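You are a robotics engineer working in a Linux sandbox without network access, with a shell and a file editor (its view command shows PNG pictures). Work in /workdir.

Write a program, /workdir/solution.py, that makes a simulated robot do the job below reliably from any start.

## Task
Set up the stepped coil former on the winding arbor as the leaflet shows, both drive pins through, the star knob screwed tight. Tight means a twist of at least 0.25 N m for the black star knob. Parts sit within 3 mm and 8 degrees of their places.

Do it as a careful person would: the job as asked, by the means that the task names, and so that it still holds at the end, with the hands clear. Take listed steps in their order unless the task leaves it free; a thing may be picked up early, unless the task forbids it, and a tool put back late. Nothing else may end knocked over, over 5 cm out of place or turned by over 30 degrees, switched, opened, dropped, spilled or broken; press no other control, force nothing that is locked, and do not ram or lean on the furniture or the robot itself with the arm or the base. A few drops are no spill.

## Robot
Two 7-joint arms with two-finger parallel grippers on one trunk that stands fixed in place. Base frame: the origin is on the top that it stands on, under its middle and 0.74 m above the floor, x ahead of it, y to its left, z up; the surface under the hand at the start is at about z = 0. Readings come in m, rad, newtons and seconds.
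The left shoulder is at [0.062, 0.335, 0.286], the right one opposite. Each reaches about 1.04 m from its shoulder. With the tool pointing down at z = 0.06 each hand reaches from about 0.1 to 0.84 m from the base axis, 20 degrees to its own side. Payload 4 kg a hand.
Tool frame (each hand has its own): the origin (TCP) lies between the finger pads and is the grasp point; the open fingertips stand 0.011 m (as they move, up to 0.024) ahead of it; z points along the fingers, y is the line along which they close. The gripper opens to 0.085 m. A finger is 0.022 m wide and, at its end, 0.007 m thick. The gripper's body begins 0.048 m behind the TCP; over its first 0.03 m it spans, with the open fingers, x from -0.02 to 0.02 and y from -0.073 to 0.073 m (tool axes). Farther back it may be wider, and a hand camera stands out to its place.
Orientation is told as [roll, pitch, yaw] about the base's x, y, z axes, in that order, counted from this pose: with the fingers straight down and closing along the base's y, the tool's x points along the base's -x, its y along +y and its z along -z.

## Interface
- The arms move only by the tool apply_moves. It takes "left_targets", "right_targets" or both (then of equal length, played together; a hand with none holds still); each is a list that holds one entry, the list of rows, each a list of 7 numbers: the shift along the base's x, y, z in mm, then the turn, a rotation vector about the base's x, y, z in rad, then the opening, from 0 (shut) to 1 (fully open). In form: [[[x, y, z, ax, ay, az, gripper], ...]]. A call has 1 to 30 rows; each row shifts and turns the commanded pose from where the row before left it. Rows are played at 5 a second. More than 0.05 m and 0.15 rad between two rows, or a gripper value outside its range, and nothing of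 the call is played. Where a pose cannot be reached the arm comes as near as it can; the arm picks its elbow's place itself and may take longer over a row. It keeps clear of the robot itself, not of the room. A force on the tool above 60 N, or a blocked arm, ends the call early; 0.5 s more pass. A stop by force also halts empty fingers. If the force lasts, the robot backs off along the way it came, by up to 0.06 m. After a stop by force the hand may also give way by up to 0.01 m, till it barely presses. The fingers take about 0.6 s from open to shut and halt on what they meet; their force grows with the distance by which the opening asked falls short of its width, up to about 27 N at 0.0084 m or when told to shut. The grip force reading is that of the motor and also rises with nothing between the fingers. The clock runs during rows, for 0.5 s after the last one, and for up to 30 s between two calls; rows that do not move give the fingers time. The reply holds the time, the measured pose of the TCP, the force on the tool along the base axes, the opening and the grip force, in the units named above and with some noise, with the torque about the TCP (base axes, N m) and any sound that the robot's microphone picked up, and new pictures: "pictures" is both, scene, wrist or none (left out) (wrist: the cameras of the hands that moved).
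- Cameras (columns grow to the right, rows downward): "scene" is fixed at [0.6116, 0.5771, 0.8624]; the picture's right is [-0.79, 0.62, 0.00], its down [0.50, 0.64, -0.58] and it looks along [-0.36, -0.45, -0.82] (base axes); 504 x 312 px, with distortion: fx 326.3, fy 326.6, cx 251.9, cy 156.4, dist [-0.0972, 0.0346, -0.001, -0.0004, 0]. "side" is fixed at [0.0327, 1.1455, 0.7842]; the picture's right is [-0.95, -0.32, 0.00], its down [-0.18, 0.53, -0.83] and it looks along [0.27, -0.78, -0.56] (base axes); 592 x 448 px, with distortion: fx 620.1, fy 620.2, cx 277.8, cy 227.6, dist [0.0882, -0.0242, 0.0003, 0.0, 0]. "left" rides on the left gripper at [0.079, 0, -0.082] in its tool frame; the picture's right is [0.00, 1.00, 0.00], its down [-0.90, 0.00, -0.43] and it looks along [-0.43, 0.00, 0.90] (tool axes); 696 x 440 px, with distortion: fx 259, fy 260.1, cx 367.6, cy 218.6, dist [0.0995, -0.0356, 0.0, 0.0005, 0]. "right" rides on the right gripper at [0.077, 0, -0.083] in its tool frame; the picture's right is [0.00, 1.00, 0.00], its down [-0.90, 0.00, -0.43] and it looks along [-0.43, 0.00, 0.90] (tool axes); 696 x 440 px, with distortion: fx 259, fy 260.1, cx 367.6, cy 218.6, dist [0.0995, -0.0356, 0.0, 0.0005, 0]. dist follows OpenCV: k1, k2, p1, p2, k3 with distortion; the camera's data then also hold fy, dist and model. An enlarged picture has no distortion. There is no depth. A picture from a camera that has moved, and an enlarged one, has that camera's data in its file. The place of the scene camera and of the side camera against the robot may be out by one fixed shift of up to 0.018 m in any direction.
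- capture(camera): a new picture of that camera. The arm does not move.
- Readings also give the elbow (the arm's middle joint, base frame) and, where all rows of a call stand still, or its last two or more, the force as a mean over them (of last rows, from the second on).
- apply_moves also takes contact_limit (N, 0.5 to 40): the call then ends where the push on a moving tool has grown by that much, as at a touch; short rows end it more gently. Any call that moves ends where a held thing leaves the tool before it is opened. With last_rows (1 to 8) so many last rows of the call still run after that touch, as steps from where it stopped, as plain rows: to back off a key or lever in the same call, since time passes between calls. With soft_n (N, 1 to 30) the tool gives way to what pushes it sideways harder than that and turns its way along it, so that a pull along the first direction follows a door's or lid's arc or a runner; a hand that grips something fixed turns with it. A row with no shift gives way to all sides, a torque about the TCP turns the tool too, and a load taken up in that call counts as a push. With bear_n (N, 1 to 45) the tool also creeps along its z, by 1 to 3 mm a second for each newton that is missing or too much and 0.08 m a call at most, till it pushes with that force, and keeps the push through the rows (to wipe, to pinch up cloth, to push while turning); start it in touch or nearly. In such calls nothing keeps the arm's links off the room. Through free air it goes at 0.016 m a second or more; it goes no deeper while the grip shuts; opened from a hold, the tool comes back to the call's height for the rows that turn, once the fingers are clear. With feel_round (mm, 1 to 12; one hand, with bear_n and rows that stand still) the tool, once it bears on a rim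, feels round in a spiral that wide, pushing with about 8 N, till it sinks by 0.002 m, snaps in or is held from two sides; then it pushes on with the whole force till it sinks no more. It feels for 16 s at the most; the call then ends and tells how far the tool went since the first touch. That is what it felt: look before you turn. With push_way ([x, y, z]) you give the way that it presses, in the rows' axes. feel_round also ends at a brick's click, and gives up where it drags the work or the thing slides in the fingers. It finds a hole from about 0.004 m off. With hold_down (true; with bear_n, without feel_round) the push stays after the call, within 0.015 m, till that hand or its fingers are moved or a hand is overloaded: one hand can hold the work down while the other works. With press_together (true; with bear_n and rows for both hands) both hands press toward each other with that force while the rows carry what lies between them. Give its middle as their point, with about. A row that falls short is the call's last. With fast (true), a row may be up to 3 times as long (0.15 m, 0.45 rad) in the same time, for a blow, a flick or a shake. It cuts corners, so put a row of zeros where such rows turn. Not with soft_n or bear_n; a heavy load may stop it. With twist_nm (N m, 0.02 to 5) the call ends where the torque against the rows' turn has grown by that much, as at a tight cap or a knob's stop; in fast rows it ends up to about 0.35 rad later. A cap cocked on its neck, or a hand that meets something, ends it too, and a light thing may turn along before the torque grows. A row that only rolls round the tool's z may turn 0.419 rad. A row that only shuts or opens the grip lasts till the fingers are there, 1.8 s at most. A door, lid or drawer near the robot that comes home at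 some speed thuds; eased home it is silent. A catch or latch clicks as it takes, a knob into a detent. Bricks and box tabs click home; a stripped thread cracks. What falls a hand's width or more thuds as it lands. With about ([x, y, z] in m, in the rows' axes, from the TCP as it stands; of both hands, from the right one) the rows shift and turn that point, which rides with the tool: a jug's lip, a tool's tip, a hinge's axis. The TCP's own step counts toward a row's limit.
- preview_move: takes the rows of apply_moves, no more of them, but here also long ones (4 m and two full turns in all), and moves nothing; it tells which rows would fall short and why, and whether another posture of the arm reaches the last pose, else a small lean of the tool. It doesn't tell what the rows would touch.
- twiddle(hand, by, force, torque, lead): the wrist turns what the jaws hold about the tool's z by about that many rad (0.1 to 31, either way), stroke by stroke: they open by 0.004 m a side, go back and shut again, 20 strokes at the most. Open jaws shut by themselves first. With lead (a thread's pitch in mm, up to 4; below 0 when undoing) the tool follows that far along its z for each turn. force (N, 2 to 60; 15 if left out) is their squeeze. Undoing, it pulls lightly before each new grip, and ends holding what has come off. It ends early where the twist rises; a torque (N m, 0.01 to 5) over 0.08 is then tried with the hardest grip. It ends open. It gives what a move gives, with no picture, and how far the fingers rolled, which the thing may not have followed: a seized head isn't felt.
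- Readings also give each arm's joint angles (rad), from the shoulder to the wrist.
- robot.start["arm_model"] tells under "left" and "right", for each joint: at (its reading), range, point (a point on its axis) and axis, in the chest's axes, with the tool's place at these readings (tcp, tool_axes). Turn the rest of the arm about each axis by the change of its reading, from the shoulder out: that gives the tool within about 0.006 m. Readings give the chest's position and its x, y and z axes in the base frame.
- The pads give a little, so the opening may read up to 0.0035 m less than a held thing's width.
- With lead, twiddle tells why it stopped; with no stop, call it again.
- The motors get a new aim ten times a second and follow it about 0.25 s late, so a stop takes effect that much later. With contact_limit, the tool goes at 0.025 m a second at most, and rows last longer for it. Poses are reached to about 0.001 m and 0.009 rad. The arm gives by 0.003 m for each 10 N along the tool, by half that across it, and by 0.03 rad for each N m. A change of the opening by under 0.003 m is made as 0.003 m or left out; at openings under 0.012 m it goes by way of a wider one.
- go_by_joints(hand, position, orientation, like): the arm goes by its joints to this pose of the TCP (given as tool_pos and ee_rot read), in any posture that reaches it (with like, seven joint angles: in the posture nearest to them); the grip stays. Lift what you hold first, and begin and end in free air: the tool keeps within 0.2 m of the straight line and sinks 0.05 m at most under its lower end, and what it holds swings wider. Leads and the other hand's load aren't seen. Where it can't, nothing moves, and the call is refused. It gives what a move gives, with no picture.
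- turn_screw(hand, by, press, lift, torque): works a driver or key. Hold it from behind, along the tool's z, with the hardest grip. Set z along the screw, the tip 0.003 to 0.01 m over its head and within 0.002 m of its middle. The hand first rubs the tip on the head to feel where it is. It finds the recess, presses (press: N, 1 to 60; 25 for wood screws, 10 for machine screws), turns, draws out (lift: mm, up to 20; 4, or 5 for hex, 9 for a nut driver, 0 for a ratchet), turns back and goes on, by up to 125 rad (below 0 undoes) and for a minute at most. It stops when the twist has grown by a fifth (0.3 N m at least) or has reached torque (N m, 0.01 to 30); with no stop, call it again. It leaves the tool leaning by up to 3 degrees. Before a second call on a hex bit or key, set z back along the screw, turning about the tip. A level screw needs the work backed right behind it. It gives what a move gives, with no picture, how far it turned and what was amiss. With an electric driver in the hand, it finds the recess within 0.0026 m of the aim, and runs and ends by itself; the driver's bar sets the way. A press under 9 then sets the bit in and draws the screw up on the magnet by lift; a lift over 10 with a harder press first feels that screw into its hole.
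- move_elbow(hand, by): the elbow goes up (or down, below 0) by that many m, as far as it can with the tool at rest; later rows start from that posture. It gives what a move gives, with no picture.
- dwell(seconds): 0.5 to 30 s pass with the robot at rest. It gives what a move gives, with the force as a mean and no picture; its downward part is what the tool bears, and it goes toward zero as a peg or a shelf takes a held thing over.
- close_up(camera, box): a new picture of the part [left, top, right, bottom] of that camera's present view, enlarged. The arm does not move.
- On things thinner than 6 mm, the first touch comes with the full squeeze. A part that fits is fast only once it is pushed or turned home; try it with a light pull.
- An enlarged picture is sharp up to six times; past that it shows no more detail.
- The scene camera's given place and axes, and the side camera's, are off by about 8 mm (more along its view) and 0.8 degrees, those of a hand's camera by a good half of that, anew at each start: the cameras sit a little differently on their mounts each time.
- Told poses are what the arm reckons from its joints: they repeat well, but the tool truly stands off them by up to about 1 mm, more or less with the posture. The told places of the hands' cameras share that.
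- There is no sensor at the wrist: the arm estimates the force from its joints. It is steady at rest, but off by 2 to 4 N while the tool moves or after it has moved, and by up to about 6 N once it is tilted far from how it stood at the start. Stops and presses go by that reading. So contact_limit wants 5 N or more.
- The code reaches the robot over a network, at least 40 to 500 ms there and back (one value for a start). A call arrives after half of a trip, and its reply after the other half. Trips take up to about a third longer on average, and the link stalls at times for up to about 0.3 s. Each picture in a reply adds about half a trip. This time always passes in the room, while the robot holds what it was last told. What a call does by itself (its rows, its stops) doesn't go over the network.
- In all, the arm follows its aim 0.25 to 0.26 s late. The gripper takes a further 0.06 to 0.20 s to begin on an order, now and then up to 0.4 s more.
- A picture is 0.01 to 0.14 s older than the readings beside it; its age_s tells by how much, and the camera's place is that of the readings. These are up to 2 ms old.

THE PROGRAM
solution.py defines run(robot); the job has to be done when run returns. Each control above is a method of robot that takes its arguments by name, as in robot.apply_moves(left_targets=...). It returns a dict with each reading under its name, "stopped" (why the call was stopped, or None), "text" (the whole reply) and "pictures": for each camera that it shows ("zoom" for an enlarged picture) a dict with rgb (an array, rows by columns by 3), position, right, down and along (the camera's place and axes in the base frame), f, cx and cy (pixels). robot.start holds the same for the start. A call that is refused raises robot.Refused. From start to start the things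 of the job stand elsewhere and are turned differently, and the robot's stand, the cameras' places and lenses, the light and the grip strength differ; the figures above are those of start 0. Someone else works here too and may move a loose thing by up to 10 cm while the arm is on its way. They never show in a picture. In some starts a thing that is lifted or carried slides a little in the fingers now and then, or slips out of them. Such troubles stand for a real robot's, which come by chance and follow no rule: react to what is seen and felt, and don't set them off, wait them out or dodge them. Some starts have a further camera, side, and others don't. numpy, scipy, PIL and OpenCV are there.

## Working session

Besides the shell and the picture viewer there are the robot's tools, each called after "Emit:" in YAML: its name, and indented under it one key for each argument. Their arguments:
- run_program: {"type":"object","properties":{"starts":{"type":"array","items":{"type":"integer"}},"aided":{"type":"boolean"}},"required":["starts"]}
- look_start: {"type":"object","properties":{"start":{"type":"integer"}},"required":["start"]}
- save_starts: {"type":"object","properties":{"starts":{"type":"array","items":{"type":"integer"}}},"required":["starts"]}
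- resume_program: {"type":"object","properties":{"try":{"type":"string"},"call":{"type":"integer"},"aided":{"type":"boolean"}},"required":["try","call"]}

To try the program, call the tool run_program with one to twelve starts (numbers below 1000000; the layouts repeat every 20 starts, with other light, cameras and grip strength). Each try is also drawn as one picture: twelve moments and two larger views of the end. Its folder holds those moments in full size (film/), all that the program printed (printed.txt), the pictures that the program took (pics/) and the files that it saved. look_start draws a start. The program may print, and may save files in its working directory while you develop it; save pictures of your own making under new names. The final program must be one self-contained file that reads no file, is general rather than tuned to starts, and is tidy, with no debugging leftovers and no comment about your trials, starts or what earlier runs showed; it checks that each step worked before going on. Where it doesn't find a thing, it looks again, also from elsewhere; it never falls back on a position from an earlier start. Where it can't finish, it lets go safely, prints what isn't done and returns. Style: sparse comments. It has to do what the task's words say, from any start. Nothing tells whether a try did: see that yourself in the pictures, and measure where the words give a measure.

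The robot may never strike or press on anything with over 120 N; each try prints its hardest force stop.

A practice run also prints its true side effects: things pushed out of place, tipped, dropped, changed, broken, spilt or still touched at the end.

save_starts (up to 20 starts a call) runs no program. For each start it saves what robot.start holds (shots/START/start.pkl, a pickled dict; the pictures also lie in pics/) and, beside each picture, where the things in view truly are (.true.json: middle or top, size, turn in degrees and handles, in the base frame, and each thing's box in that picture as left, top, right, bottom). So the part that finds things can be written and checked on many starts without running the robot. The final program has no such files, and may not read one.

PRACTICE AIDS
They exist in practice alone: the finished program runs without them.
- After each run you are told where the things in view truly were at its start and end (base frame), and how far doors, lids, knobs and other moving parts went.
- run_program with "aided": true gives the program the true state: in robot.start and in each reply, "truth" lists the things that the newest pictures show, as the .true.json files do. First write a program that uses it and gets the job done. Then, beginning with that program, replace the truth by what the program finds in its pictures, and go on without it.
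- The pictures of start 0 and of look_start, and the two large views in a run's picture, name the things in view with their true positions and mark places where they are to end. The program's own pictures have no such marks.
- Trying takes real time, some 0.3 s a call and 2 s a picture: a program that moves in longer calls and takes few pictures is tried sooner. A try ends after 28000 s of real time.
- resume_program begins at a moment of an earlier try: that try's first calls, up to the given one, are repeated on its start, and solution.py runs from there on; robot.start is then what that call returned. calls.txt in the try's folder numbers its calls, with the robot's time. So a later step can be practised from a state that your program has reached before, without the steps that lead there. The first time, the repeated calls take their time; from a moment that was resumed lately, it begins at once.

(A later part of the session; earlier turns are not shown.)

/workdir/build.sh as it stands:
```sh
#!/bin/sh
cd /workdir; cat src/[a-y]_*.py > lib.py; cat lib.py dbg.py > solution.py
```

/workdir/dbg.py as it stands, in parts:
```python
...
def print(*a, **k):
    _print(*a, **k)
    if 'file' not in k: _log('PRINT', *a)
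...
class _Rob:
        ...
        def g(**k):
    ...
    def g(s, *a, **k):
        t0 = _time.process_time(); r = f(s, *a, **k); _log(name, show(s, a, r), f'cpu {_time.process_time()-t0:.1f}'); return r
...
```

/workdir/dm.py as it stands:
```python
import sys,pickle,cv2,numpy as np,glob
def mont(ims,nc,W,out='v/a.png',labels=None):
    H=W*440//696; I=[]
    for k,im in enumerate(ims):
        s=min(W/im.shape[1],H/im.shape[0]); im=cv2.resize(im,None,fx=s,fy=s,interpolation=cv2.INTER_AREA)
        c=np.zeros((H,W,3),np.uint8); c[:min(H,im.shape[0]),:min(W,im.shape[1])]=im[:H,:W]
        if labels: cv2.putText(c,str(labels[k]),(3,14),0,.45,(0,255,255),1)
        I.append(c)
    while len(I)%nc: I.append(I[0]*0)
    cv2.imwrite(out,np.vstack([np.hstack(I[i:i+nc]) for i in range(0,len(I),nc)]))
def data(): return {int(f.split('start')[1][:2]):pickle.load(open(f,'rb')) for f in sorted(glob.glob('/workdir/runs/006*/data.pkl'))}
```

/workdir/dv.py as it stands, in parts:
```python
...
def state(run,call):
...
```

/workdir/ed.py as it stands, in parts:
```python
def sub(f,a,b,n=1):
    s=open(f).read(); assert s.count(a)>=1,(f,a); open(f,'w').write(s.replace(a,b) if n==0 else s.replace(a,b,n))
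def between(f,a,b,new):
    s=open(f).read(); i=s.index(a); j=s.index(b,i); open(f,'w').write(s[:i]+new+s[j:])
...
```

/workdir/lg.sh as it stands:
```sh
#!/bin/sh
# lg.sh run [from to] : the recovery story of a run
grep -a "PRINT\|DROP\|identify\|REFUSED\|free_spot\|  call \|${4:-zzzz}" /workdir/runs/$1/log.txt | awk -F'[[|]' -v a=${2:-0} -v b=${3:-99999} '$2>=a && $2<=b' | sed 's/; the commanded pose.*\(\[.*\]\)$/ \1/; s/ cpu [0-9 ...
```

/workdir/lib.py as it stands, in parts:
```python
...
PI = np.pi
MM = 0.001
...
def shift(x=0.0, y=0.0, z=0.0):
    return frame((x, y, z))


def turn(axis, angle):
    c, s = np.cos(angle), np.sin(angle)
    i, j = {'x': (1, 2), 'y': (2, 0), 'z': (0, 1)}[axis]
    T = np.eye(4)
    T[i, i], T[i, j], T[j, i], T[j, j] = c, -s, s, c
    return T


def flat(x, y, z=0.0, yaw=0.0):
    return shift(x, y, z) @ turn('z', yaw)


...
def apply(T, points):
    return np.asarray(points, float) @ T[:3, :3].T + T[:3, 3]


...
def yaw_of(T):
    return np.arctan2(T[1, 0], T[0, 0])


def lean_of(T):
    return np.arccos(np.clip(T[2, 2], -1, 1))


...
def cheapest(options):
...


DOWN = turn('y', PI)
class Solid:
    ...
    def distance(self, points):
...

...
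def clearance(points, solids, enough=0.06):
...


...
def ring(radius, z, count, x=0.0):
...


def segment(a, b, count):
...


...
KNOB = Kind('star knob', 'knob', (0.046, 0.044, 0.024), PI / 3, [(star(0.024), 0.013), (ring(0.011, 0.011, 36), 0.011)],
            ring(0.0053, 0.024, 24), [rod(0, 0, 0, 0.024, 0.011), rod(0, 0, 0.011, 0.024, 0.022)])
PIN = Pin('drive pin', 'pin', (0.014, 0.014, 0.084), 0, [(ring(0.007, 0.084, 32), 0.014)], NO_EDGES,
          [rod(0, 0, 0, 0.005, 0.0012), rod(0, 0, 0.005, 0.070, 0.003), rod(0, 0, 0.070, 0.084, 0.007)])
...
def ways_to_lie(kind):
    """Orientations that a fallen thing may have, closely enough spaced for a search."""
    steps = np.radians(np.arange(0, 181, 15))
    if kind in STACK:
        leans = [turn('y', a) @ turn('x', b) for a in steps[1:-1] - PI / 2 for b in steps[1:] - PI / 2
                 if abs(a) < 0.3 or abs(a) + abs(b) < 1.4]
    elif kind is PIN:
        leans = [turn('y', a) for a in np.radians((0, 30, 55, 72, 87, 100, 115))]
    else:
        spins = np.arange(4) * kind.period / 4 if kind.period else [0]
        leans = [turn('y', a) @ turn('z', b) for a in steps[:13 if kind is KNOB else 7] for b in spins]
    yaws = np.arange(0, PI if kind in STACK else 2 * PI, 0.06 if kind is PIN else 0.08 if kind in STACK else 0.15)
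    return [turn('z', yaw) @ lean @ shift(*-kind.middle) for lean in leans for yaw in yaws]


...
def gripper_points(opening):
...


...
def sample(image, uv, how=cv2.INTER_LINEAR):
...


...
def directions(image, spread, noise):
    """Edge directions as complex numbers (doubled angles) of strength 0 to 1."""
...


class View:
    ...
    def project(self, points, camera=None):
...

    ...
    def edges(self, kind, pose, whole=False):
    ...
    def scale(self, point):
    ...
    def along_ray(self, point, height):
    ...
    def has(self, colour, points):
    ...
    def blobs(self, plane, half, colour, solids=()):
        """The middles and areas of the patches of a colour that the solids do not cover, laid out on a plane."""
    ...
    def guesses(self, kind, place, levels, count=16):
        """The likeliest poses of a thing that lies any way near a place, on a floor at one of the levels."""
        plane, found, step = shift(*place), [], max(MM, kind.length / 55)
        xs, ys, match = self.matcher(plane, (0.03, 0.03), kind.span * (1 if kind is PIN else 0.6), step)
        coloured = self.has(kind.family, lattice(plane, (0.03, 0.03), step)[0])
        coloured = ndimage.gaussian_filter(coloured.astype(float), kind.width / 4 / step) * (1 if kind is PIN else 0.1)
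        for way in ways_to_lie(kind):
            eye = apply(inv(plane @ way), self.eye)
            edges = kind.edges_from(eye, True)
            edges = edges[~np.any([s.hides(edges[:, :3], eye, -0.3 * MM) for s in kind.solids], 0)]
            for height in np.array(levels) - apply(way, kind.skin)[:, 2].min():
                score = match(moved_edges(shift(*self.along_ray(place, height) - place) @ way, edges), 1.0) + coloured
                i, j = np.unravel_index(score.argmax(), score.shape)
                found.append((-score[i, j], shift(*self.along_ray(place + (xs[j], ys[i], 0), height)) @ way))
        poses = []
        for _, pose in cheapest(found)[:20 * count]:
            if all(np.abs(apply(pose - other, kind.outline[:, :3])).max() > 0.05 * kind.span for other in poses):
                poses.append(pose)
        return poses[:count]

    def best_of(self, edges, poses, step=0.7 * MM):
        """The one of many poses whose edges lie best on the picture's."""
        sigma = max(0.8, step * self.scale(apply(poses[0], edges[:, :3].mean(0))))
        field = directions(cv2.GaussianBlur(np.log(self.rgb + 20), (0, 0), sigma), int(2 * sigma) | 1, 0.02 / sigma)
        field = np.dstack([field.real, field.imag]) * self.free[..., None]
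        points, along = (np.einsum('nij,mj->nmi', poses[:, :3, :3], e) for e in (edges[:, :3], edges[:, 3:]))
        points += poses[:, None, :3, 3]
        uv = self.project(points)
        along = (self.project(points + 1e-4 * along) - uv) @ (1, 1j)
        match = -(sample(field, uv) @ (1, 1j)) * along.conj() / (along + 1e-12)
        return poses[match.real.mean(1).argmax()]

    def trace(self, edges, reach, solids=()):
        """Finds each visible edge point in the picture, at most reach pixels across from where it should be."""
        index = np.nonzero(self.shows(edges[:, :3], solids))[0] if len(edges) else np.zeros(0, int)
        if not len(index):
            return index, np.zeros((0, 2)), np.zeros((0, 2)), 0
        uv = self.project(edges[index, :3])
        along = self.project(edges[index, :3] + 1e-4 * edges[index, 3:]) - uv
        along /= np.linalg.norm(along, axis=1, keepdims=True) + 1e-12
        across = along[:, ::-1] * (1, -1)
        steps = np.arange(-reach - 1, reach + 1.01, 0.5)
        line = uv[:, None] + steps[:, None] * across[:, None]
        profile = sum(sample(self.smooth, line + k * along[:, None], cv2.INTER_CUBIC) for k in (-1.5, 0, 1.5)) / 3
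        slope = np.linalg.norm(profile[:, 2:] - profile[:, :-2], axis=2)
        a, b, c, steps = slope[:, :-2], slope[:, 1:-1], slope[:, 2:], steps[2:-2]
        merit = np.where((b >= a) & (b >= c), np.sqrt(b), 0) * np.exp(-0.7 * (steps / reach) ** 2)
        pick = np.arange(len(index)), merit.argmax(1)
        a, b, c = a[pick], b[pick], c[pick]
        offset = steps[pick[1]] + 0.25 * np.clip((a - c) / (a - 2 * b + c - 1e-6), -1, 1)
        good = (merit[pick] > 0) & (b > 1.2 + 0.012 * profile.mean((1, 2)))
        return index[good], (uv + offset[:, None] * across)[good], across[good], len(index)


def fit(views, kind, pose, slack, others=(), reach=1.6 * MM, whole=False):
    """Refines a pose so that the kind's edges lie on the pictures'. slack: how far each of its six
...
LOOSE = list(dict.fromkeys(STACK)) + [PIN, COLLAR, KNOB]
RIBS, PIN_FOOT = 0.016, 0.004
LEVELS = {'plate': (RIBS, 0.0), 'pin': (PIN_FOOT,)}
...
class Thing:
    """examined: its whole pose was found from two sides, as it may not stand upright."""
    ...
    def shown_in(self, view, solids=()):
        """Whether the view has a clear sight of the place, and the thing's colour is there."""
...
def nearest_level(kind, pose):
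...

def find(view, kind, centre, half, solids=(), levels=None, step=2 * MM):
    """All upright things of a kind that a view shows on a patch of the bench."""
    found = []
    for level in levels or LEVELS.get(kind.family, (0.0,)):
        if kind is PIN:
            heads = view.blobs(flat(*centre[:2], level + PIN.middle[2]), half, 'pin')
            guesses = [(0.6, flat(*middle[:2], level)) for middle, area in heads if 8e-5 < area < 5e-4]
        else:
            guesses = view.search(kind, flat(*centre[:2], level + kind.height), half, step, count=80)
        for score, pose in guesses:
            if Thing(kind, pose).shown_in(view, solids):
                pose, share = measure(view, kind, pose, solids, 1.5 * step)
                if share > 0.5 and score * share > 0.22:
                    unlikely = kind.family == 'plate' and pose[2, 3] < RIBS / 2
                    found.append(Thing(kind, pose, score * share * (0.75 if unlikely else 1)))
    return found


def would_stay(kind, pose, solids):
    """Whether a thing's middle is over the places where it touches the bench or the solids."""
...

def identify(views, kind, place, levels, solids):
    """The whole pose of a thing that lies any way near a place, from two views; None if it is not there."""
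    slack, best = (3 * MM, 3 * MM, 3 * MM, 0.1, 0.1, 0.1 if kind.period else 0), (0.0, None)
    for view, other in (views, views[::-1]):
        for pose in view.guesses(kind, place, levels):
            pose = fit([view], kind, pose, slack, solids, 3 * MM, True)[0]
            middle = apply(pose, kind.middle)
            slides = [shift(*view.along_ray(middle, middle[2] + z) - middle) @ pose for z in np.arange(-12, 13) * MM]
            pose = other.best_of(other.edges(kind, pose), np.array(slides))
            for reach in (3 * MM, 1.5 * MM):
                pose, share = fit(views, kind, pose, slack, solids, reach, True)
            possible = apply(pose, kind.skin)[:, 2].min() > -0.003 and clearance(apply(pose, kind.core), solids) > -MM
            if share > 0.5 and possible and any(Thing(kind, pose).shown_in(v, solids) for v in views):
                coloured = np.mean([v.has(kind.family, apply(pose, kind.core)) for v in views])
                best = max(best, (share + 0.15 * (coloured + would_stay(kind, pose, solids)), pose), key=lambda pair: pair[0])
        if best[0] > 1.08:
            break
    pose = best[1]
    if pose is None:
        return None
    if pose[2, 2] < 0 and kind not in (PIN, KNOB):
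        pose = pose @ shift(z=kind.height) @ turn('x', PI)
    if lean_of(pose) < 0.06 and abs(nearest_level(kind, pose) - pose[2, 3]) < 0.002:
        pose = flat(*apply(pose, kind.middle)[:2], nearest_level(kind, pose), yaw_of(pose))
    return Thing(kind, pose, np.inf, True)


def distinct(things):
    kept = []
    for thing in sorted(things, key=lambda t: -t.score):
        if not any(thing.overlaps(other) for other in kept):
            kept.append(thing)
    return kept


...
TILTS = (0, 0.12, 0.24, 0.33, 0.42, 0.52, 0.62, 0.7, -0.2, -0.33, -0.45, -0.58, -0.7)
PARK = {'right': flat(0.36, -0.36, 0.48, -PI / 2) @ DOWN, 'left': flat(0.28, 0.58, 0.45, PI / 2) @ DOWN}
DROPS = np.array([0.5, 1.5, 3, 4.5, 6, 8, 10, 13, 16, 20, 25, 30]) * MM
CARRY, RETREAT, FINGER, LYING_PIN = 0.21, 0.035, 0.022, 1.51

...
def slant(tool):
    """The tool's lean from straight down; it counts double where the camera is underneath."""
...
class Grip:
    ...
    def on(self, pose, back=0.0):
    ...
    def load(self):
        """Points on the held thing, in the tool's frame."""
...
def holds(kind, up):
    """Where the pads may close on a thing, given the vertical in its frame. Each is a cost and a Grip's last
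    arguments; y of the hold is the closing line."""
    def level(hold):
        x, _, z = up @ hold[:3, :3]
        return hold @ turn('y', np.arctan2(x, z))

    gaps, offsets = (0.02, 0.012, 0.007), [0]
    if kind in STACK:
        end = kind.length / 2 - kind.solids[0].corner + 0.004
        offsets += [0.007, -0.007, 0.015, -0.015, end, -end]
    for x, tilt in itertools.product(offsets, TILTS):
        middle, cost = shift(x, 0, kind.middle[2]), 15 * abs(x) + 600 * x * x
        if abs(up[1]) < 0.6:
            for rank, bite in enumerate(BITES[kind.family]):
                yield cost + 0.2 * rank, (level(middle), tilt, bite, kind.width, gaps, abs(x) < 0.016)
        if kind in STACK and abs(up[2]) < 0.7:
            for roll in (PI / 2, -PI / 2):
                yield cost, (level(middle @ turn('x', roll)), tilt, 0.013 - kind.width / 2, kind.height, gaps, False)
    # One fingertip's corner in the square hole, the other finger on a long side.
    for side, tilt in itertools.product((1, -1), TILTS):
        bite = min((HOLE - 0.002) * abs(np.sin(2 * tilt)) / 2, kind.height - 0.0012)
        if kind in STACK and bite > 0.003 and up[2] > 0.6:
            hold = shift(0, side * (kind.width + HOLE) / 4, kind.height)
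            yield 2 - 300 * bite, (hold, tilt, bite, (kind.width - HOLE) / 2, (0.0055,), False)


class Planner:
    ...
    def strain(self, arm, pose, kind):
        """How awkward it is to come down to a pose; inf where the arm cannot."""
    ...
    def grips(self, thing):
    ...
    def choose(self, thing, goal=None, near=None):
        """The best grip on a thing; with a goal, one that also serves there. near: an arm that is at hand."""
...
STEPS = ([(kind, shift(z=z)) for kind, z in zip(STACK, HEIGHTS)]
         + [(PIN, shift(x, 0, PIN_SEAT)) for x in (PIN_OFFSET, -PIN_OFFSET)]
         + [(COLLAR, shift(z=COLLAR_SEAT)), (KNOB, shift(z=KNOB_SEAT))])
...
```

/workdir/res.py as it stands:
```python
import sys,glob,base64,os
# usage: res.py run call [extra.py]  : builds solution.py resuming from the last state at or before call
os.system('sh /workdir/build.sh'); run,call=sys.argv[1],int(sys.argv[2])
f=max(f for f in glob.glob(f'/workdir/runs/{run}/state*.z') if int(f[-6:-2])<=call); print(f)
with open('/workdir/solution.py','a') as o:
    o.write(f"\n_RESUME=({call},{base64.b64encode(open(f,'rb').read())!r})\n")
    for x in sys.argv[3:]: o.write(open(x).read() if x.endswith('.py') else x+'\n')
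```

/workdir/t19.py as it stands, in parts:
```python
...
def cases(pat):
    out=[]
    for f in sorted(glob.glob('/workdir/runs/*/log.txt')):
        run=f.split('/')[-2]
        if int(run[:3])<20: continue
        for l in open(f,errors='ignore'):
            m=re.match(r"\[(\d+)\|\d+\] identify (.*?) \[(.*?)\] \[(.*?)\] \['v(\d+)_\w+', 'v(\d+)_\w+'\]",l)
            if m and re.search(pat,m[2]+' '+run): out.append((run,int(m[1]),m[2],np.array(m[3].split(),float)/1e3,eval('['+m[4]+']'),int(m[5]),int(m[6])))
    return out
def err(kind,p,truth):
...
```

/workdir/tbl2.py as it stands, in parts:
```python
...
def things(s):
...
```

```bash
cd /workdir; cat ed.py; cp -r src old/src_025; cat > /tmp/e1.py <<'EOF'
import sys; sys.path.insert(0,'/workdir')
from ed import *
sub(A,"""    elif kind is PIN:
        leans = [turn('y', a) for a in np.radians((0, 30, 55, 72, 87, 100, 115))]
""","""    elif kind is PIN:
        leans = [turn('y', a) for a in np.radians(np.arange(15, 160, 3))]
""")
sub(A,"0.06 if kind is PIN","0.03 if kind is PIN")
sub(B,"kind.span * (1 if kind is PIN else 0.6), step)","0.6 * kind.span, step)")
sub(B,"kind.width / 4 / step) * (1 if kind is PIN else 0.1)","kind.width / 4 / step) / 10")
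between(B,"    def best_of(self","    def trace(self",'''    def agreement(self, edges, poses, step=0.7 * MM):
        """For each of many poses, how well each edge point lies on an edge of the picture."""
        sigma = max(0.8, step * self.scale(apply(poses[0], edges[:, :3].mean(0))))
        field = directions(cv2.GaussianBlur(np.log(self.rgb + 20), (0, 0), sigma), int(2 * sigma) | 1, 0.02 / sigma)
        field = np.dstack([field.real, field.imag]) * self.free[..., None]
        points, along = (np.einsum('nij,mj->nmi', poses[:, :3, :3], e) for e in (edges[:, :3], edges[:, 3:]))
        points += poses[:, None, :3, 3]
        uv = self.project(points)
        along = (self.project(points + 1e-4 * along) - uv) @ (1, 1j)
        return -((sample(field, uv) @ (1, 1j)) * along.conj() / (along + 1e-12)).real

    def best_of(self, edges, poses):
        return poses[self.agreement(edges, poses).mean(1).argmax()]

''')
sub(E,"16, 20, 25, 30])","16, 20, 25, 30, 37, 45])")
sub(D,"""            heads = view.blobs(flat(*centre[:2], level + PIN.middle[2]), half, 'pin')
            guesses = [(0.6, flat(*middle[:2], level)) for middle, area in heads if 8e-5 < area < 5e-4]
""","""            guesses = [(0.6, flat(*head[:2], level)) for head in pin_heads(view, (*centre[:2], level + PIN.middle[2]), half)]
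""")
sub(D,"def find(view, kind",'''def pin_heads(view, place, half):
    return [middle for middle, area in view.blobs(shift(*place), half, 'pin') if 8e-5 < area < 5e-4]


def find(view, kind''')
between(D,"def identify(views","    pose = best[1]",'''def pin_guesses(views, place, solids):
    """A pin's head is where two views' red patches meet; its shaft is where both show a line of its length."""
    lines = np.vstack([segment((x, y, z), (x, y, z + 0.06), 12) for z in (0.005, -0.065) for x, y, *_ in ring(0.0022, 0, 6)])
    weights = np.where(lines[:, 2] > 0, 1, -1.5 * (lines[:, 2] > -0.025))
    eyes = np.array([view.eye for view in views])
    for spots in itertools.product(*(pin_heads(view, place, (0.045, 0.045)) for view in views)):
        rays = spots - eyes
        ends = eyes + rays * np.linalg.lstsq(rays.T * (1, -1), eyes[1] - eyes[0], rcond=None)[0][:, None]
        if np.linalg.norm(ends[0] - ends[1]) < 0.004:
            poses = shift(*ends.mean(0)) @ np.array(ways_to_lie(PIN))
            for part in (0, 0.03):
                points = poses[:, :3, 3] + part * poses[:, :3, 2]
                poses = poses[np.min([points[:, 2]] + [s.distance(points) for s in solids], 0) > -0.003]
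            if len(poses):
                yield poses[sum(view.agreement(lines, poses) @ weights for view in views).argmax()]
            yield shift(*ends.mean(0) - PIN.middle)


def guesses(view, other, kind, place, levels, solids):
    """Poses that suit one view, slid along its rays to suit the other."""
    for pose in view.guesses(kind, place, levels):
        pose = fit([view], kind, pose, (3 * MM, 3 * MM, 3 * MM, 0.1, 0.1, 0.1 if kind.period else 0), solids, 3 * MM, True)[0]
        middle = apply(pose, kind.middle)
        slides = [shift(*view.along_ray(middle, middle[2] + z) - middle) @ pose for z in np.arange(-12, 13) * MM]
        yield other.best_of(other.edges(kind, pose), np.array(slides))


def identify(views, kind, place, levels, solids):
    """The whole pose of a thing that lies any way near a place, from two views; None if it is not there."""
    slack, best = (3 * MM, 3 * MM, 3 * MM, 0.1, 0.1, 0.1 if kind.period else 0), (0.0, None)
    for view, other in (views, views[::-1]):
        for pose in pin_guesses(views, place, solids) if kind is PIN else guesses(view, other, kind, place, levels, solids):
            for reach in (1.2 * MM,) if kind is PIN else (3 * MM, 1.5 * MM):
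                pose, share = fit(views, kind, pose, slack, solids, reach, True)
            possible = apply(pose, kind.skin)[:, 2].min() > -0.003 and clearance(apply(pose, kind.core), solids) > -MM
            if share > 0.5 and possible and any(Thing(kind, pose).shown_in(v, solids) for v in views):
                coloured = np.mean([v.has(kind.family, apply(pose, kind.core)) for v in views])
                best = max(best, (share + 0.15 * (coloured + would_stay(kind, pose, solids)), pose), key=lambda pair: pair[0])
        if best[0] > 1.08:
            break
''')
EOF
python /tmp/e1.py; sh build.sh; cat > t21.py <<'EOF'
from t19 import *
def one(c):
    run,call,name,place,levels,a,b=c
    job=state(run,call); vs=[load(run,a),load(run,b)]; k=PIN
    job.bench.things=[t for t in job.bench.things if t.kind is not k or np.linalg.norm((t.place-place)[:2])>0.025]
    solids=job.bench.solids(); t0=time.process_time(); out=f'{run} {call} v{a}'
    for p in pin_guesses(vs,place,solids):
        q,sh=fit(vs,PIN,p,(3*MM,)*3+(.1,.1,0),solids,1.2*MM,True)
        out+=f"\n    {err(k,p,vs[1].d['truth'])} z {apply(p,PIN.middle)[2]*1e3:.1f} -> {err(k,q,vs[1].d['truth'])} z {apply(q,PIN.middle)[2]*1e3:.1f} share {sh:.2f} stay {would_stay(k,q,solids)}"
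    return out+f' cpu {time.process_time()-t0:.1f}'
if __name__=='__main__':
    cs=[c for c in cases('pin') if not (c[0]=='025_start43' and c[1]>545)]
    with Pool(2) as p:
        for r in p.imap(one,cs): print(r,flush=True)
EOF
OMP_NUM_THREADS=1 python t21.py
```

```text
def sub(f,a,b,n=1):
    s=open(f).read(); assert s.count(a)>=1,(f,a); open(f,'w').write(s.replace(a,b) if n==0 else s.replace(a,b,n))
def between(f,a,b,new):
    s=open(f).read(); i=s.index(a); j=s.index(b,i); open(f,'w').write(s[:i]+new+s[j:])
A,B,C,D,E,F,G=['/workdir/src/'+n+'.py' for n in 'a_geom b_vis c_arm d_bench e_plan f_work g_job'.split()]
023_start42 590 v115
    err 26.3 lean 54/0 z 83.2 -> err 25.4 lean 55/0 z 81.7 share 0.36 stay False
    err 3.1 lean 0/2 z 83.2 -> err 1.2 lean 2/2 z 80.7 share 0.94 stay True cpu 1.4
023_start42 646 v125
    err 2.5 lean 84/86 z 8.7 -> err 2.5 lean 85/86 z 7.8 share 0.70 stay True
    err 46.2 lean 0/86 z 8.7 -> err 46.2 lean 1/86 z 9.1 share 0.39 stay True cpu 0.9
023_start42 683 v132
    err 2.4 lean 84/87 z 7.6 -> err 3.8 lean 86/87 z 4.4 share 0.60 stay True
    err 49.1 lean 0/87 z 7.6 -> err 50.9 lean 3/87 z 6.1 share 0.45 stay True cpu 0.8
023_start42 715 v137
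    err 2.1 lean 84/87 z 10.1 -> err 2.6 lean 83/87 z 6.9 share 0.67 stay True
    err 47.0 lean 0/87 z 10.1 -> err 46.2 lean 1/87 z 11.7 share 0.43 stay True cpu 0.8
023_start42 750 v144
    err 2.4 lean 84/87 z 7.6 -> err 3.8 lean 86/87 z 4.4 share 0.64 stay True
    err 49.1 lean 0/87 z 7.6 -> err 49.3 lean 0/87 z 6.5 share 0.37 stay True cpu 0.8
023_start42 787 v151
    err 2.1 lean 84/87 z 10.1 -> err 0.9 lean 82/87 z 10.1 share 0.55 stay False
    err 47.0 lean 0/87 z 10.1 -> err 45.2 lean 1/87 z 13.0 share 0.49 stay True cpu 0.9
025_start43 493 v101
    err 2.2 lean 84/86 z 9.5 -> err 2.4 lean 83/86 z 7.5 share 0.67 stay True
    err 47.4 lean 0/86 z 9.5 -> err 47.7 lean 2/86 z 8.7 share 0.48 stay True cpu 0.8
025_start43 533 v109
    err 2.2 lean 84/86 z 9.5 -> err 1.9 lean 85/86 z 7.5 share 0.66 stay True
    err 47.4 lean 0/86 z 9.5 -> err 47.4 lean 2/86 z 9.0 share 0.43 stay True cpu 0.8
025_start43 542 v112
    err 2.7 lean 87/86 z 8.8 -> err 2.1 lean 86/86 z 8.3 share 0.74 stay True
    err 48.1 lean 0/86 z 8.8 -> err 48.1 lean 1/86 z 7.9 share 0.29 stay True cpu 0.7
025_start44 517 v103 cpu 0.0
025_start44 523 v105
    err 1.1 lean 81/86 z 10.2 -> err 2.0 lean 85/86 z 6.2 share 0.65 stay True
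    err 45.2 lean 0/86 z 10.2 -> err 45.3 lean 1/86 z 9.9 share 0.42 stay True cpu 0.9
025_start44 563 v113
    err 3.0 lean 144/145 z 91.1 -> err 2.1 lean 146/145 z 91.6 share 0.68 stay True
    err 68.8 lean 0/145 z 91.1 -> err 70.0 lean 2/145 z 90.0 share 0.60 stay True cpu 1.3
025_start44 602 v121
    err 34.7 lean 60/0 z 93.0 -> err 34.0 lean 61/0 z 89.9 share 0.44 stay True
    err 2.5 lean 0/0 z 93.0 -> err 1.6 lean 3/0 z 90.7 share 0.73 stay True cpu 1.2
025_start44 608 v123
    err 1.2 lean 84/86 z 8.6 -> err 2.7 lean 82/86 z 7.0 share 0.66 stay True
    err 47.8 lean 0/86 z 8.6 -> err 48.1 lean 1/86 z 7.7 share 0.52 stay True cpu 0.8
025_start45 506 v99 cpu 0.0
025_start45 512 v101
    err 1.9 lean 84/86 z 7.7 -> err 2.2 lean 85/86 z 6.7 share 0.48 stay True
    err 46.4 lean 0/86 z 7.7 -> err 46.3 lean 2/86 z 8.2 share 0.42 stay True cpu 0.9
025_start45 530 v106
    err 1.9 lean 81/86 z 9.7 -> err 2.3 lean 83/86 z 7.5 share 0.68 stay True
    err 44.8 lean 0/86 z 9.7 -> err 46.8 lean 1/86 z 7.3 share 0.46 stay True cpu 0.9
025_start45 563 v113
    err 2.8 lean 84/86 z 9.7 -> err 2.3 lean 82/86 z 10.8 share 0.64 stay False
    err 48.1 lean 0/86 z 9.7 -> err 49.2 lean 1/86 z 7.7 share 0.45 stay True cpu 0.8
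025_start45 597 v120
    err 2.8 lean 84/86 z 9.7 -> err 2.8 lean 84/86 z 10.3 share 0.65 stay False
    err 48.0 lean 0/86 z 9.7 -> err 47.2 lean 1/86 z 11.8 share 0.43 stay True cpu 0.8
```

```bash
cd /workdir; cat > /tmp/e2.py <<'EOF'
import sys; sys.path.insert(0,'/workdir')
from ed import *
between(D,"def pin_guesses","def distinct",'''def identify_pin(views, place, solids):
    """A pin's head is where two views' red patches meet; its shaft is where both show a line of its length."""
    lines = np.vstack([segment((x, y, z), (x, y, z + 0.06), 12) for z in (0.005, -0.065) for x, y, *_ in ring(0.0022, 0, 6)])
    weights = np.where(lines[:, 2] > 0, 1, -1.5 * (lines[:, 2] > -0.025)) / len(lines)
    eyes = np.array([view.eye for view in views])
    for spots in itertools.product(*(pin_heads(view, place, (0.045, 0.045)) for view in views)):
        rays = spots - eyes
        ends = eyes + rays * np.linalg.lstsq(rays.T * (1, -1), eyes[1] - eyes[0], rcond=None)[0][:, None]
        head = ends.mean(0)
        if np.linalg.norm(ends[0] - ends[1]) > 0.004 or head[2] < 0.003 or clearance(head[None], solids) < 0:
            continue
        pose, share = fit(views, PIN, shift(*head - PIN.middle), (3 * MM, 3 * MM, 3 * MM, 0.03, 0.03, 0), solids)
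        if head[2] > PIN.middle[2] and share > 0.65:
            return pose
        poses = shift(*head) @ np.array(ways_to_lie(PIN))
        scores = sum(view.agreement(lines, poses) @ weights for view in views)
        for points in (poses[:, :3, 3], poses[:, :3] @ (0, 0, 0.03, 1)):
            scores[np.min([points[:, 2]] + [s.distance(points) for s in solids], 0) < -0.003] = 0
        pose = poses[scores.argmax()]
        print(scores.max(), share)
        if head[2] < 0.012 and abs(lean_of(pose) - LYING_PIN) < 0.12:
            pose = flat(*head[:2], PIN.width / 2, yaw_of(pose @ turn('y', -PI / 2))) @ turn('y', LYING_PIN) @ shift(*-PIN.middle)
        if scores.max() > 0.1:
            return pose
    return None


def identify_part(views, kind, place, levels, solids):
    slack, best = (3 * MM, 3 * MM, 3 * MM, 0.1, 0.1, 0.1 if kind.period else 0), (0.0, None)
    for view, other in (views, views[::-1]):
        for pose in view.guesses(kind, place, levels):
            pose = fit([view], kind, pose, slack, solids, 3 * MM, True)[0]
            middle = apply(pose, kind.middle)
            slides = [shift(*view.along_ray(middle, middle[2] + z) - middle) @ pose for z in np.arange(-12, 13) * MM]
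            pose = other.best_of(other.edges(kind, pose), np.array(slides))
            for reach in (3 * MM, 1.5 * MM):
                pose, share = fit(views, kind, pose, slack, solids, reach, True)
            possible = apply(pose, kind.skin)[:, 2].min() > -0.003 and clearance(apply(pose, kind.core), solids) > -MM
            if share > 0.5 and possible and any(Thing(kind, pose).shown_in(v, solids) for v in views):
                coloured = np.mean([v.has(kind.family, apply(pose, kind.core)) for v in views])
                best = max(best, (share + 0.15 * (coloured + would_stay(kind, pose, solids)), pose), key=lambda pair: pair[0])
        if best[0] > 1.08:
            break
    return best[1]


def identify(views, kind, place, levels, solids):
    """The whole pose of a thing that lies any way near a place, from two views; None if it is not there."""
    pose = identify_pin(views, place, solids) if kind is PIN else identify_part(views, kind, place, levels, solids)
    if pose is None:
        return None
    if pose[2, 2] < 0 and kind not in (PIN, KNOB):
        pose = pose @ shift(z=kind.height) @ turn('x', PI)
    if lean_of(pose) < 0.06 and abs(nearest_level(kind, pose) - pose[2, 3]) < 0.002:
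        pose = flat(*apply(pose, kind.middle)[:2], nearest_level(kind, pose), yaw_of(pose))
    return Thing(kind, pose, np.inf, True)


''')
sub(E,"CARRY, RETREAT, FINGER, LYING_PIN = 0.21, 0.035, 0.022, 1.51","CARRY, RETREAT, FINGER = 0.21, 0.035, 0.022")
sub(D,"RIBS, PIN_FOOT = 0.016, 0.004","RIBS, PIN_FOOT, LYING_PIN = 0.016, 0.004, 1.51")
EOF
python /tmp/e2.py; sh build.sh; OMP_NUM_THREADS=1 python t19.py pin
```

```text
023_start42 590 v115 drive pin near 3 -> err 1.4 lean 0/2 cpu 0.0
023_start42 646 v125 drive pin near 36 -> err 2.5 lean 87/86 cpu 1.5
023_start42 683 v132 drive pin near 38 -> err 2.1 lean 87/87 cpu 1.5
023_start42 715 v137 drive pin near 37 -> err 1.4 lean 87/87 cpu 1.3
023_start42 750 v144 drive pin near 37 -> err 2.1 lean 87/87 cpu 1.3
023_start42 787 v151 drive pin near 37 -> err 1.4 lean 87/87 cpu 1.4
025_start43 493 v101 drive pin near 38 -> err 1.9 lean 87/86 cpu 1.4
025_start43 533 v109 drive pin near 36 -> err 1.9 lean 87/86 cpu 1.4
025_start43 542 v112 drive pin near 36 -> err 1.9 lean 87/86 cpu 1.3
025_start43 551 v115 drive pin near 35 -> err 1.9 lean 87/86 cpu 1.3
025_start43 560 v118 drive pin near 35 -> err 1.9 lean 87/86 cpu 1.3
025_start44 517 v103 drive pin near 137 -> None cpu 0.0
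025_start44 523 v105 drive pin near 34 -> err 1.3 lean 87/86 cpu 1.3
025_start44 563 v113 drive pin near 19 -> err 66.1 lean 1/145 cpu 0.0
025_start44 602 v121 drive pin near 2 -> None cpu 0.0
025_start44 608 v123 drive pin near 36 -> err 1.1 lean 87/86 cpu 1.3
025_start45 506 v99 drive pin near 48 -> None cpu 0.0
025_start45 512 v101 drive pin near 36 -> err 1.8 lean 87/86 cpu 1.2
025_start45 530 v106 drive pin near 33 -> err 2.1 lean 87/86 cpu 1.1
025_start45 563 v113 drive pin near 38 -> err 2.4 lean 87/86 cpu 1.0
025_start45 597 v120 drive pin near 38 -> err 2.5 lean 87/86 cpu 1.0
0.5207787734838794 0.4065934065934066
0.5518886111823478 0.42391304347826086
0.5171331865919035 0.483695652173913
0.6072156298179697 0.3795180722891566
0.579020968854235 0.46987951807228917
0.5881712851653842 0.4864864864864865
0.5126593913756091 0.41530054644808745
0.5191426603826474 0.4371584699453552
0.553161517950024 0.43478260869565216
0.5286589813527451 0.3858695652173913
0.5853228924226979 0.4878048780487805
0.5572880944502299 0.3939393939393939
0.5654182517935231 0.4171779141104294
0.5520482015486494 0.4972972972972973
0.5389070969915769 0.5111111111111111
0.5948990584687495 0.4175824175824176
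```

```bash
cd /workdir; cat > /tmp/e3.py <<'EOF'
import sys; sys.path.insert(0,'/workdir')
from ed import *
between(D,"        pose, share = fit(views, PIN, shift(*head","def identify_part",'''        poses = shift(*head) @ np.array(ways_to_lie(PIN))
        scores = sum(view.agreement(lines, poses) @ weights for view in views)
        for points in (poses[:, :3, 3], poses[:, :3] @ (0, 0, 0.03, 1)):
            scores[np.min([points[:, 2]] + [s.distance(points) for s in solids], 0) < -0.003] = 0
        pose = poses[scores.argmax()]
        if head[2] < 0.012 and abs(lean_of(pose) - LYING_PIN) < 0.12:
            pose = flat(*head[:2], PIN.width / 2, yaw_of(pose @ turn('y', -PI / 2))) @ turn('y', LYING_PIN) @ shift(*-PIN.middle)
        if head[2] > PIN.middle[2] and scores.max() < 0.4:
            upright, share = fit(views, PIN, shift(*head - PIN.middle), (3 * MM, 3 * MM, 3 * MM, 0.03, 0.03, 0), solids)
            if share > 0.65:
                return upright
        if scores.max() > 0.2:
            return pose
    return None


''')
EOF
python /tmp/e3.py; sh build.sh; OMP_NUM_THREADS=1 python t19.py 'pin.*(42|44)'; cat > t22.py <<'EOF'
from dv import *
import time
job=state('025_start43',533); b=job.bench; pl=job.planner
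b.things=[t for t in b.things if t.kind is not PIN]
t=identify([load('025_start43',109),load('025_start43',110)],PIN,np.array([.429,-.183,.005]),[0],b.solids()); b.things.append(t)
goal=b.arbor@STEPS[len(b.mounted)][1]
for aim in (goal,None):
    t0=time.process_time(); g=pl.choose(t,aim); print(g and (g.arm.name,g.opening,lean_of(g.on(t.pose)@DOWN),lean_of(g.tool@DOWN),g.tool[:3,3]),time.process_time()-t0)
EOF
python t22.py
```

```text
023_start42 590 v115 drive pin near 3 -> err 1.4 lean 0/2 cpu 1.1
023_start42 646 v125 drive pin near 36 -> err 2.5 lean 87/86 cpu 1.1
023_start42 683 v132 drive pin near 38 -> err 2.1 lean 87/87 cpu 0.9
023_start42 715 v137 drive pin near 37 -> err 1.4 lean 87/87 cpu 0.9
023_start42 750 v144 drive pin near 37 -> err 2.1 lean 87/87 cpu 0.9
023_start42 787 v151 drive pin near 37 -> err 1.4 lean 87/87 cpu 0.9
025_start44 517 v103 drive pin near 137 -> None cpu 0.0
025_start44 523 v105 drive pin near 34 -> err 1.3 lean 87/86 cpu 0.9
025_start44 563 v113 drive pin near 19 -> err 3.0 lean 144/145 cpu 0.9
025_start44 602 v121 drive pin near 2 -> None cpu 0.0
025_start44 608 v123 drive pin near 36 -> err 1.1 lean 87/86 cpu 1.0
None 0.9832419620000001
None 0.24338618599999995
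```

```bash
cd /workdir; cat > /tmp/e4.py <<'EOF'
import sys; sys.path.insert(0,'/workdir')
from ed import *
sub(E,"    # One fingertip's corner","""    if kind is PIN and abs(up[2]) < 0.9:
        for z, tilt in itertools.product((0.05, 0.035, 0.02), TILTS):
            yield 0.6 - 2 * z, (level(shift(z=z)), tilt, 0.002, 0.006, gaps[:2], False)
    # One fingertip's corner""")
EOF
python /tmp/e4.py; sh build.sh; python t22.py; python res.py 025_start43 524
```

```text
None 0.9853331510000001
None 1.3472187420000004
/workdir/runs/025_start43/state0524.z
```

```bash
cd /workdir; cat >> t22.py <<'EOF'
sol=b.solids(t); names={id(s):n for n,l in dict(leaflet=[b.leaflet],holder=b.holder,arbor=[],board=b.board).items() for s in l}
print(t.pose[:3,3],t.place,[ (s.pose[:3,3],s.size) for s in b.holder],b.leaflet.pose[:3,3],yaw_of(b.leaflet.pose))
for c,g in cheapest(pl.grips(t)):
    if g.width<.01 and g.arm.name=='right' and abs(g.spin)<9:
        p=g.on(t.pose); pts=apply(p,np.vstack([gripper_points(o) for o in (g.width,g.width+.012)]))
        d=[(round(s.distance(pts).min()*1e3),names.get(id(s),s.size)) for s in sol if s.distance(pts).min()<.009]
        print('%.2f'%c,'%.1f'%g.spin,g.tool[:3,3]*1e3,'%.2f'%slant(p),'%.2f'%pl.strain(g.arm,p,PIN),'%.1f'%(pts[:,2].min()*1e3),d)
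EOF
python t22.py | head -40
```

```text
None 1.22662755
None 1.7300396770000002
[ 0.37 -0.23  0.  ] [ 0.43 -0.18  0.01] [(array([ 0.4 , -0.28,  0.  ]), (0.092, 0.032, 0.04)), (array([ 0.4 , -0.28,  0.  ]), (0.128, 0.026, 0.006))] [ 0.5   0.01 -0.03] -0.013999999999999513
1.76 3.1 [23.41  0.   59.24] 1.40 inf 3.4 [(-70, 'leaflet'), (5, 'holder')]
1.79 3.1 [23.41  0.   44.24] 1.40 0.01 2.4 [(-64, 'leaflet'), (5, 'holder'), (-2, 'holder')]
1.82 6.3 [-23.41   0.    59.24] 0.70 inf 3.4 [(-39, 'leaflet'), (5, 'holder')]
1.82 3.1 [24.28  0.   56.66] 1.16 0.01 3.4 [(-55, 'leaflet'), (5, 'holder')]
1.82 3.1 [23.41  0.   29.24] 1.40 0.01 1.5 [(-54, 'leaflet'), (-2, 'holder'), (-2, 'holder')]
1.85 6.3 [-23.41   0.    44.24] 0.70 inf 2.4 [(-29, 'leaflet'), (5, 'holder'), (-2, 'holder')]
1.85 3.1 [24.28  0.   41.66] 1.16 0.01 2.4 [(-45, 'leaflet'), (4, 'holder'), (-2, 'holder')]
1.88 6.3 [-23.41   0.    29.24] 0.70 inf 1.5 [(-20, 'leaflet'), (-2, 'holder'), (-2, 'holder')]
1.88 3.1 [24.28  0.   26.66] 1.16 0.01 1.5 [(-36, 'leaflet'), (-3, 'holder'), (-2, 'holder')]
1.89 3.1 [24.78  0.   53.91] 0.90 0.01 3.4 [(-44, 'leaflet'), (4, 'holder')]
1.92 3.1 [24.78  0.   38.91] 0.90 0.01 2.4 [(-35, 'leaflet'), (3, 'holder'), (-1, 'holder')]
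1.94 6.3 [-24.03   0.    57.52] 0.62 inf 3.4 [(-29, 'leaflet'), (5, 'holder')]
1.95 3.1 [24.82  0.   51.66] 0.66 0.01 3.4 [(-34, 'leaflet'), (2, 'holder')]
1.95 3.1 [24.78  0.   23.91] 0.90 0.01 1.5 [(-25, 'leaflet'), (-3, 'holder'), (-2, 'holder')]
1.97 6.3 [-24.03   0.    42.52] 0.62 inf 2.4 [(-20, 'leaflet'), (4, 'holder'), (-2, 'holder')]
1.98 3.1 [24.82  0.   36.66] 0.66 0.01 2.4 [(-24, 'leaflet'), (3, 'holder'), (-1, 'holder')]
2.00 6.3 [-24.03   0.    27.52] 0.62 inf 1.5 [(-10, 'leaflet'), (-2, 'holder'), (-2, 'holder')]
2.01 3.1 [24.82  0.   21.66] 0.66 0.01 1.5 [(-15, 'leaflet'), (-4, 'holder'), (-2, 'holder')]
2.01 3.1 [24.36  0.   50.32] 0.40 0.02 3.4 [(-22, 'leaflet'), (1, 'holder')]
2.04 3.1 [24.36  0.   35.32] 0.40 0.02 2.4 [(-12, 'leaflet'), (4, 'holder'), (-2, 'holder')]
2.07 3.1 [24.36  0.   20.32] 0.40 0.02 1.5 [(-3, 'leaflet'), (-3, 'holder'), (-3, 'holder')]
2.09 6.3 [-24.56   0.    55.37] 0.52 inf 3.4 [(-20, 'leaflet'), (4, 'holder')]
2.11 3.1 [22.59  0.   51.38] 0.00 0.02 3.4 [(-5, 'leaflet'), (8, 'holder'), (0, 'holder')]
2.12 6.3 [-24.56   0.    40.37] 0.52 inf 2.4 [(-11, 'leaflet'), (4, 'holder'), (-2, 'holder')]
2.14 3.1 [22.59  0.   36.38] 0.00 0.02 2.4 [(5, 'leaflet'), (1, 'holder'), (-2, 'holder')]
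2.15 6.3 [-24.56   0.    25.37] 0.52 inf 1.5 [(-1, 'leaflet'), (-3, 'holder'), (-2, 'holder')]
2.17 3.1 [22.59  0.   21.38] 0.00 0.02 1.5 [(-4, 'holder'), (-2, 'holder')]
2.24 6.3 [-24.83   0.    53.31] 0.42 inf 3.4 [(-12, 'leaflet'), (3, 'holder')]
2.27 6.3 [-24.83   0.    38.31] 0.42 inf 2.4 [(-2, 'leaflet'), (3, 'holder'), (-1, 'holder')]
2.30 6.3 [-24.83   0.    23.31] 0.42 inf 1.5 [(7, 'leaflet'), (-4, 'holder'), (-2, 'holder')]
2.35 3.1 [23.74  0.   51.24] 0.12 0.03 3.4 [(8, 'leaflet'), (7, 'holder'), (2, 'holder')]
2.38 6.3 [-24.82   0.    51.66] 0.33 inf 3.4 [(-4, 'leaflet'), (2, 'holder')]
2.38 3.1 [23.74  0.   36.24] 0.12 0.03 2.4 [(0, 'holder'), (-3, 'holder')]
2.41 6.3 [-24.82   0.    36.66] 0.33 inf 2.4 [(6, 'leaflet'), (3, 'holder'), (-1, 'holder')]
2.41 3.1 [23.74  0.   21.24] 0.12 0.03 1.5 [(-4, 'holder'), (-3, 'holder')]
2.44 6.3 [-24.82   0.    21.66] 0.33 inf 1.5 [(-4, 'holder'), (-2, 'holder')]
2.51 6.3 [-24.56   0.    50.51] 0.24 inf 3.4 [(4, 'leaflet'), (1, 'holder')]
```

```bash
cd /workdir; python - <<'EOF'
from ed import *
sub(E,"itertools.product((0.05, 0.035, 0.02), TILTS)","itertools.product((0.055, 0.047, 0.038, 0.029, 0.02), TILTS)")
sub(E,"0.002, 0.006, gaps[:2], False)","0.002, 0.006, gaps, False)")
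EOF
sh build.sh; python t22.py | head -2; python res.py 025_start43 524
```

```text
None 1.268567112
('right', 0.013000000000000001, np.float64(0.12000000000000001), np.float64(1.6299999999999997), array([0.02, 0.  , 0.05])) 3.055503915
/workdir/runs/025_start43/state0524.zException ignored on flushing sys.stdout:
BrokenPipeError: [Errno 32] Broken pipe
```

Emit:
resume_program:
  try: "025_start43"
  call: 524
  aided: true

```text
start 43: the program ran to its end; ended at 1526 s after 178 calls; force stops 0; side effects: none; picture: runs/026_start43/film.png
truly, at the start (base frame, m): large cheek plate middle [0.225, 0.102, 0.019], turned -81.0 degrees; large former block middle [0.383, -0.444, 0.007], turned 19.0 degrees; large cheek plate middle [0.292, 0.259, 0.019], turned -81.0 degrees; medium former block middle [0.263, -0.349, 0.007], turned -6.0 degrees; medium cheek plate middle [0.203, 0.245, 0.019], turned -81.0 degrees; small former block middle [0.243, -0.55, 0.007], turned -113.0 degrees; small cheek plate middle [0.314, 0.116, 0.019], turned -81.0 degrees; red-headed drive pin middle [0.4, -0.263, 0.046], turned -90.0 degrees; red-headed drive pin middle [0.4, -0.307, 0.046], turned -90.0 degrees; brass collar middle [0.343, -0.321, 0.008], turned 111.0 degrees; black star knob middle [0.187, -0.18, 0.012], turned 163.0 degrees; coil former leaflet middle [0.537, 0.012, 0.133], turned -91.0 degrees; winding arbor middle [0.32, -0.11, 0.058], turned -90.0 degrees; small blue-ended wire reel middle [0.645, 0.32, 0.031], turned -90.0 degrees; small black-ended wire reel middle [0.66, 0.42, 0.04], turned -90.0 degrees; ribbed plywood board middle [0.259, 0.18, 0.008], turned -81.0 degrees
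truly, at the end (base frame, m): large cheek plate middle [0.32, -0.11, 0.024], turned -90.0 degrees; large former block middle [0.32, -0.11, 0.034], turned 91.0 degrees; large cheek plate middle [0.32, -0.11, 0.043], turned 91.0 degrees; medium former block middle [0.32, -0.11, 0.053], turned 91.0 degrees; medium cheek plate middle [0.32, -0.11, 0.062], turned -89.0 degrees; small former block middle [0.32, -0.11, 0.072], turned 92.0 degrees; small cheek plate middle [0.32, -0.11, 0.081], turned 92.0 degrees; red-headed drive pin middle [0.32, -0.131, 0.056], turned -45.0 degrees; red-headed drive pin middle [0.319, -0.089, 0.056], turned 1.0 degrees; brass collar middle [0.32, -0.11, 0.092], turned -162.0 degrees; black star knob middle [0.32, -0.11, 0.112], turned -138.0 degrees
Trying again: the hands cannot get at the drive pin.
Trying again: the drive pin had to be set down for a better grip.
The coil former is set up and the knob is tight.
```

```bash
cd /workdir; sh build.sh; python -c "import lib" && wc -l lib.py; sh lg.sh 026_start43 0 9999 "plan " | head -20; grep -a "" runs/025_start44/log.txt | awk -F'[[|]' '$2>=168 && $2<=188' | grep -av "look" | cut -c1-230
```

```text
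1661 lib.py
[525|0] Trying again: the hands cannot get at the drive pin.
[534|1068] identify drive pin [ 428. -183. 5.] [0.0] ['v002', 'v003'] ('[ 370.3 -232.3 2.3] y39.5 l86.5', 'err [ 1.6 0.4 -0.1] -78.5 tilt 86')
[534|1068] plan drive pin [ 370.3 -232.3 2.3] y39.5 l86.5 right spin 3.1 tilt 1.75 tip [ 0.2 0. 53.9] w 6.0 gap 12 mounts False
[537|1079] plan drive pin [ 370.3 -232.3 2.3] y39.5 l86.5 right spin 3.1 tilt 1.75 tip [ 0.2 0. 53.9] w 6.0 gap 12 mounts False
[547|1096] free_spot [ 418.1 -450. 3.2] y180.0 l86.5
[553|1110] Trying again: the drive pin had to be set down for a better grip.
[563|1128] identify drive pin [ 496. -449. 5.] [0.0] ['v007', 'v008'] ('[ 419.9 -451.4 2.3] y1.7 l86.5', 'err [ 1.8 -1.2 -0.1] -75.3 tilt 87')
[563|1128] plan drive pin [ 419.9 -451.4 2.3] y1.7 l86.5 right spin 3.1 tilt 1.06 tip [ 0.4 0. 70.9] w 14.0 gap 20 mounts True
[566|1138] plan drive pin [ 419.9 -451.4 2.3] y1.7 l86.5 right spin 3.1 tilt 1.06 tip [ 0.4 0. 70.9] w 14.0 gap 20 mounts True
[594|1185] plan brass collar [ 342.6 -322.3 0. ] y0.0 l0.0 right spin 3.1 tilt 0.00 tip [0. 0. 3.] w 24.0 gap 20 mounts True
[597|1195] plan brass collar [ 344.7 -321.6 0. ] y0.0 l0.0 right spin 3.1 tilt 0.00 tip [0. 0. 3.] w 24.0 gap 20 mounts True
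[626|1233] plan star knob [ 186.4 -180.7 0. ] y42.5 l0.0 left spin 1.0 tilt 0.00 tip [0. 0. 8.] w 44.0 gap 20 mounts True
[630|1246] plan star knob [ 185.7 -180.9 0. ] y42.5 l0.0 left spin 1.0 tilt 0.00 tip [0. 0. 8.] w 44.0 gap 20 mounts True
[653|1277] call apply_moves stopped in row 8 (left hand): the force on the tool changed by as much as was asked []
[693|1492] call twiddle the twist at the wrist rose to the torque asked for []
[695|1510] call twiddle the twist at the wrist rose to the torque asked for []
[700|1514] The coil former is set up and the knob is tight.
[168|403]   call apply_moves None ['heard: thud']
[168|403] PRINT Trying again: TEST drop of the large cheek plate.
[171|407] notice lpl(417,188,9|0.7) mbl(218,-76,0|1.3) mpl(352,413,16|1.2) sbl(312,-155,0|1.5) spl(439,265,16|1.0) dpi(451,-114,4|1.0) dpi(450,-157,4|1.0) bco(329,-401,0|1.1) skn(166,-279,0|0.7) cpu 1.2
[171|407] locate large cheek plate [411.  152.1 210.1] cpu 1.3
[171|407] STEP large cheek plate
[171|407] plan large cheek plate [417.1 187.9   9.2] y167.8 l2.7 left spin 0.0 tilt -0.22 tip [21.   0.   3.3] w 56.0 gap 7 mounts True cpu 21.0
[175|434] notice lpl(416,190,4|0.7) mbl(218,-76,0|1.3) mpl(352,413,16|1.2) sbl(312,-155,0|1.5) spl(438,265,16|1.1) dpi(451,-114,4|1.0) dpi(450,-157,4|1.0) bco(329,-401,0|1.1) skn(166,-279,0|0.7) cpu 1.0
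[175|434] plan large cheek plate [415.7 189.6   3.9] y168.4 l4.8 left spin 0.0 tilt 0.42 tip [-6.6 17.1  5.7] w 21.8 gap 5 mounts False cpu 19.3
[178|459] notice lpl(416,190,0|0.7) mbl(218,-76,0|1.3) mpl(352,413,16|1.2) sbl(312,-155,0|1.5) spl(438,266,16|1.1) dpi(451,-114,4|1.0) dpi(450,-157,4|1.0) bco(329,-401,0|1.1) skn(166,-279,0|0.7) cpu 1.0
[178|459] plan large cheek plate [415.8 190.    0. ] y168.5 l0.0 left spin 0.0 tilt 0.33 tip [-6.3 17.1  5.3] w 21.8 gap 5 mounts False cpu 9.8
[182|474]     fit measure large cheek plate 0.96 d [0.7 0.7 5.2] [-6.7 -1.4 -0.1] -> [414.9 189.4   5.2] y168.5 l6.8 err [-0.1  1.1  0.6] -0.5 tilt 8
[186|480] creep left off [-0.1 -0.1 -0.3] F [1.  1.6 1.4] None cpu 0.0
[187|482]   call apply_moves stopped in row 2 (left hand): the held thing left the tool; the commanded pose is now the measured one []
[188|484] PRINT Trying again: the fingers did not get the large cheek plate.
```

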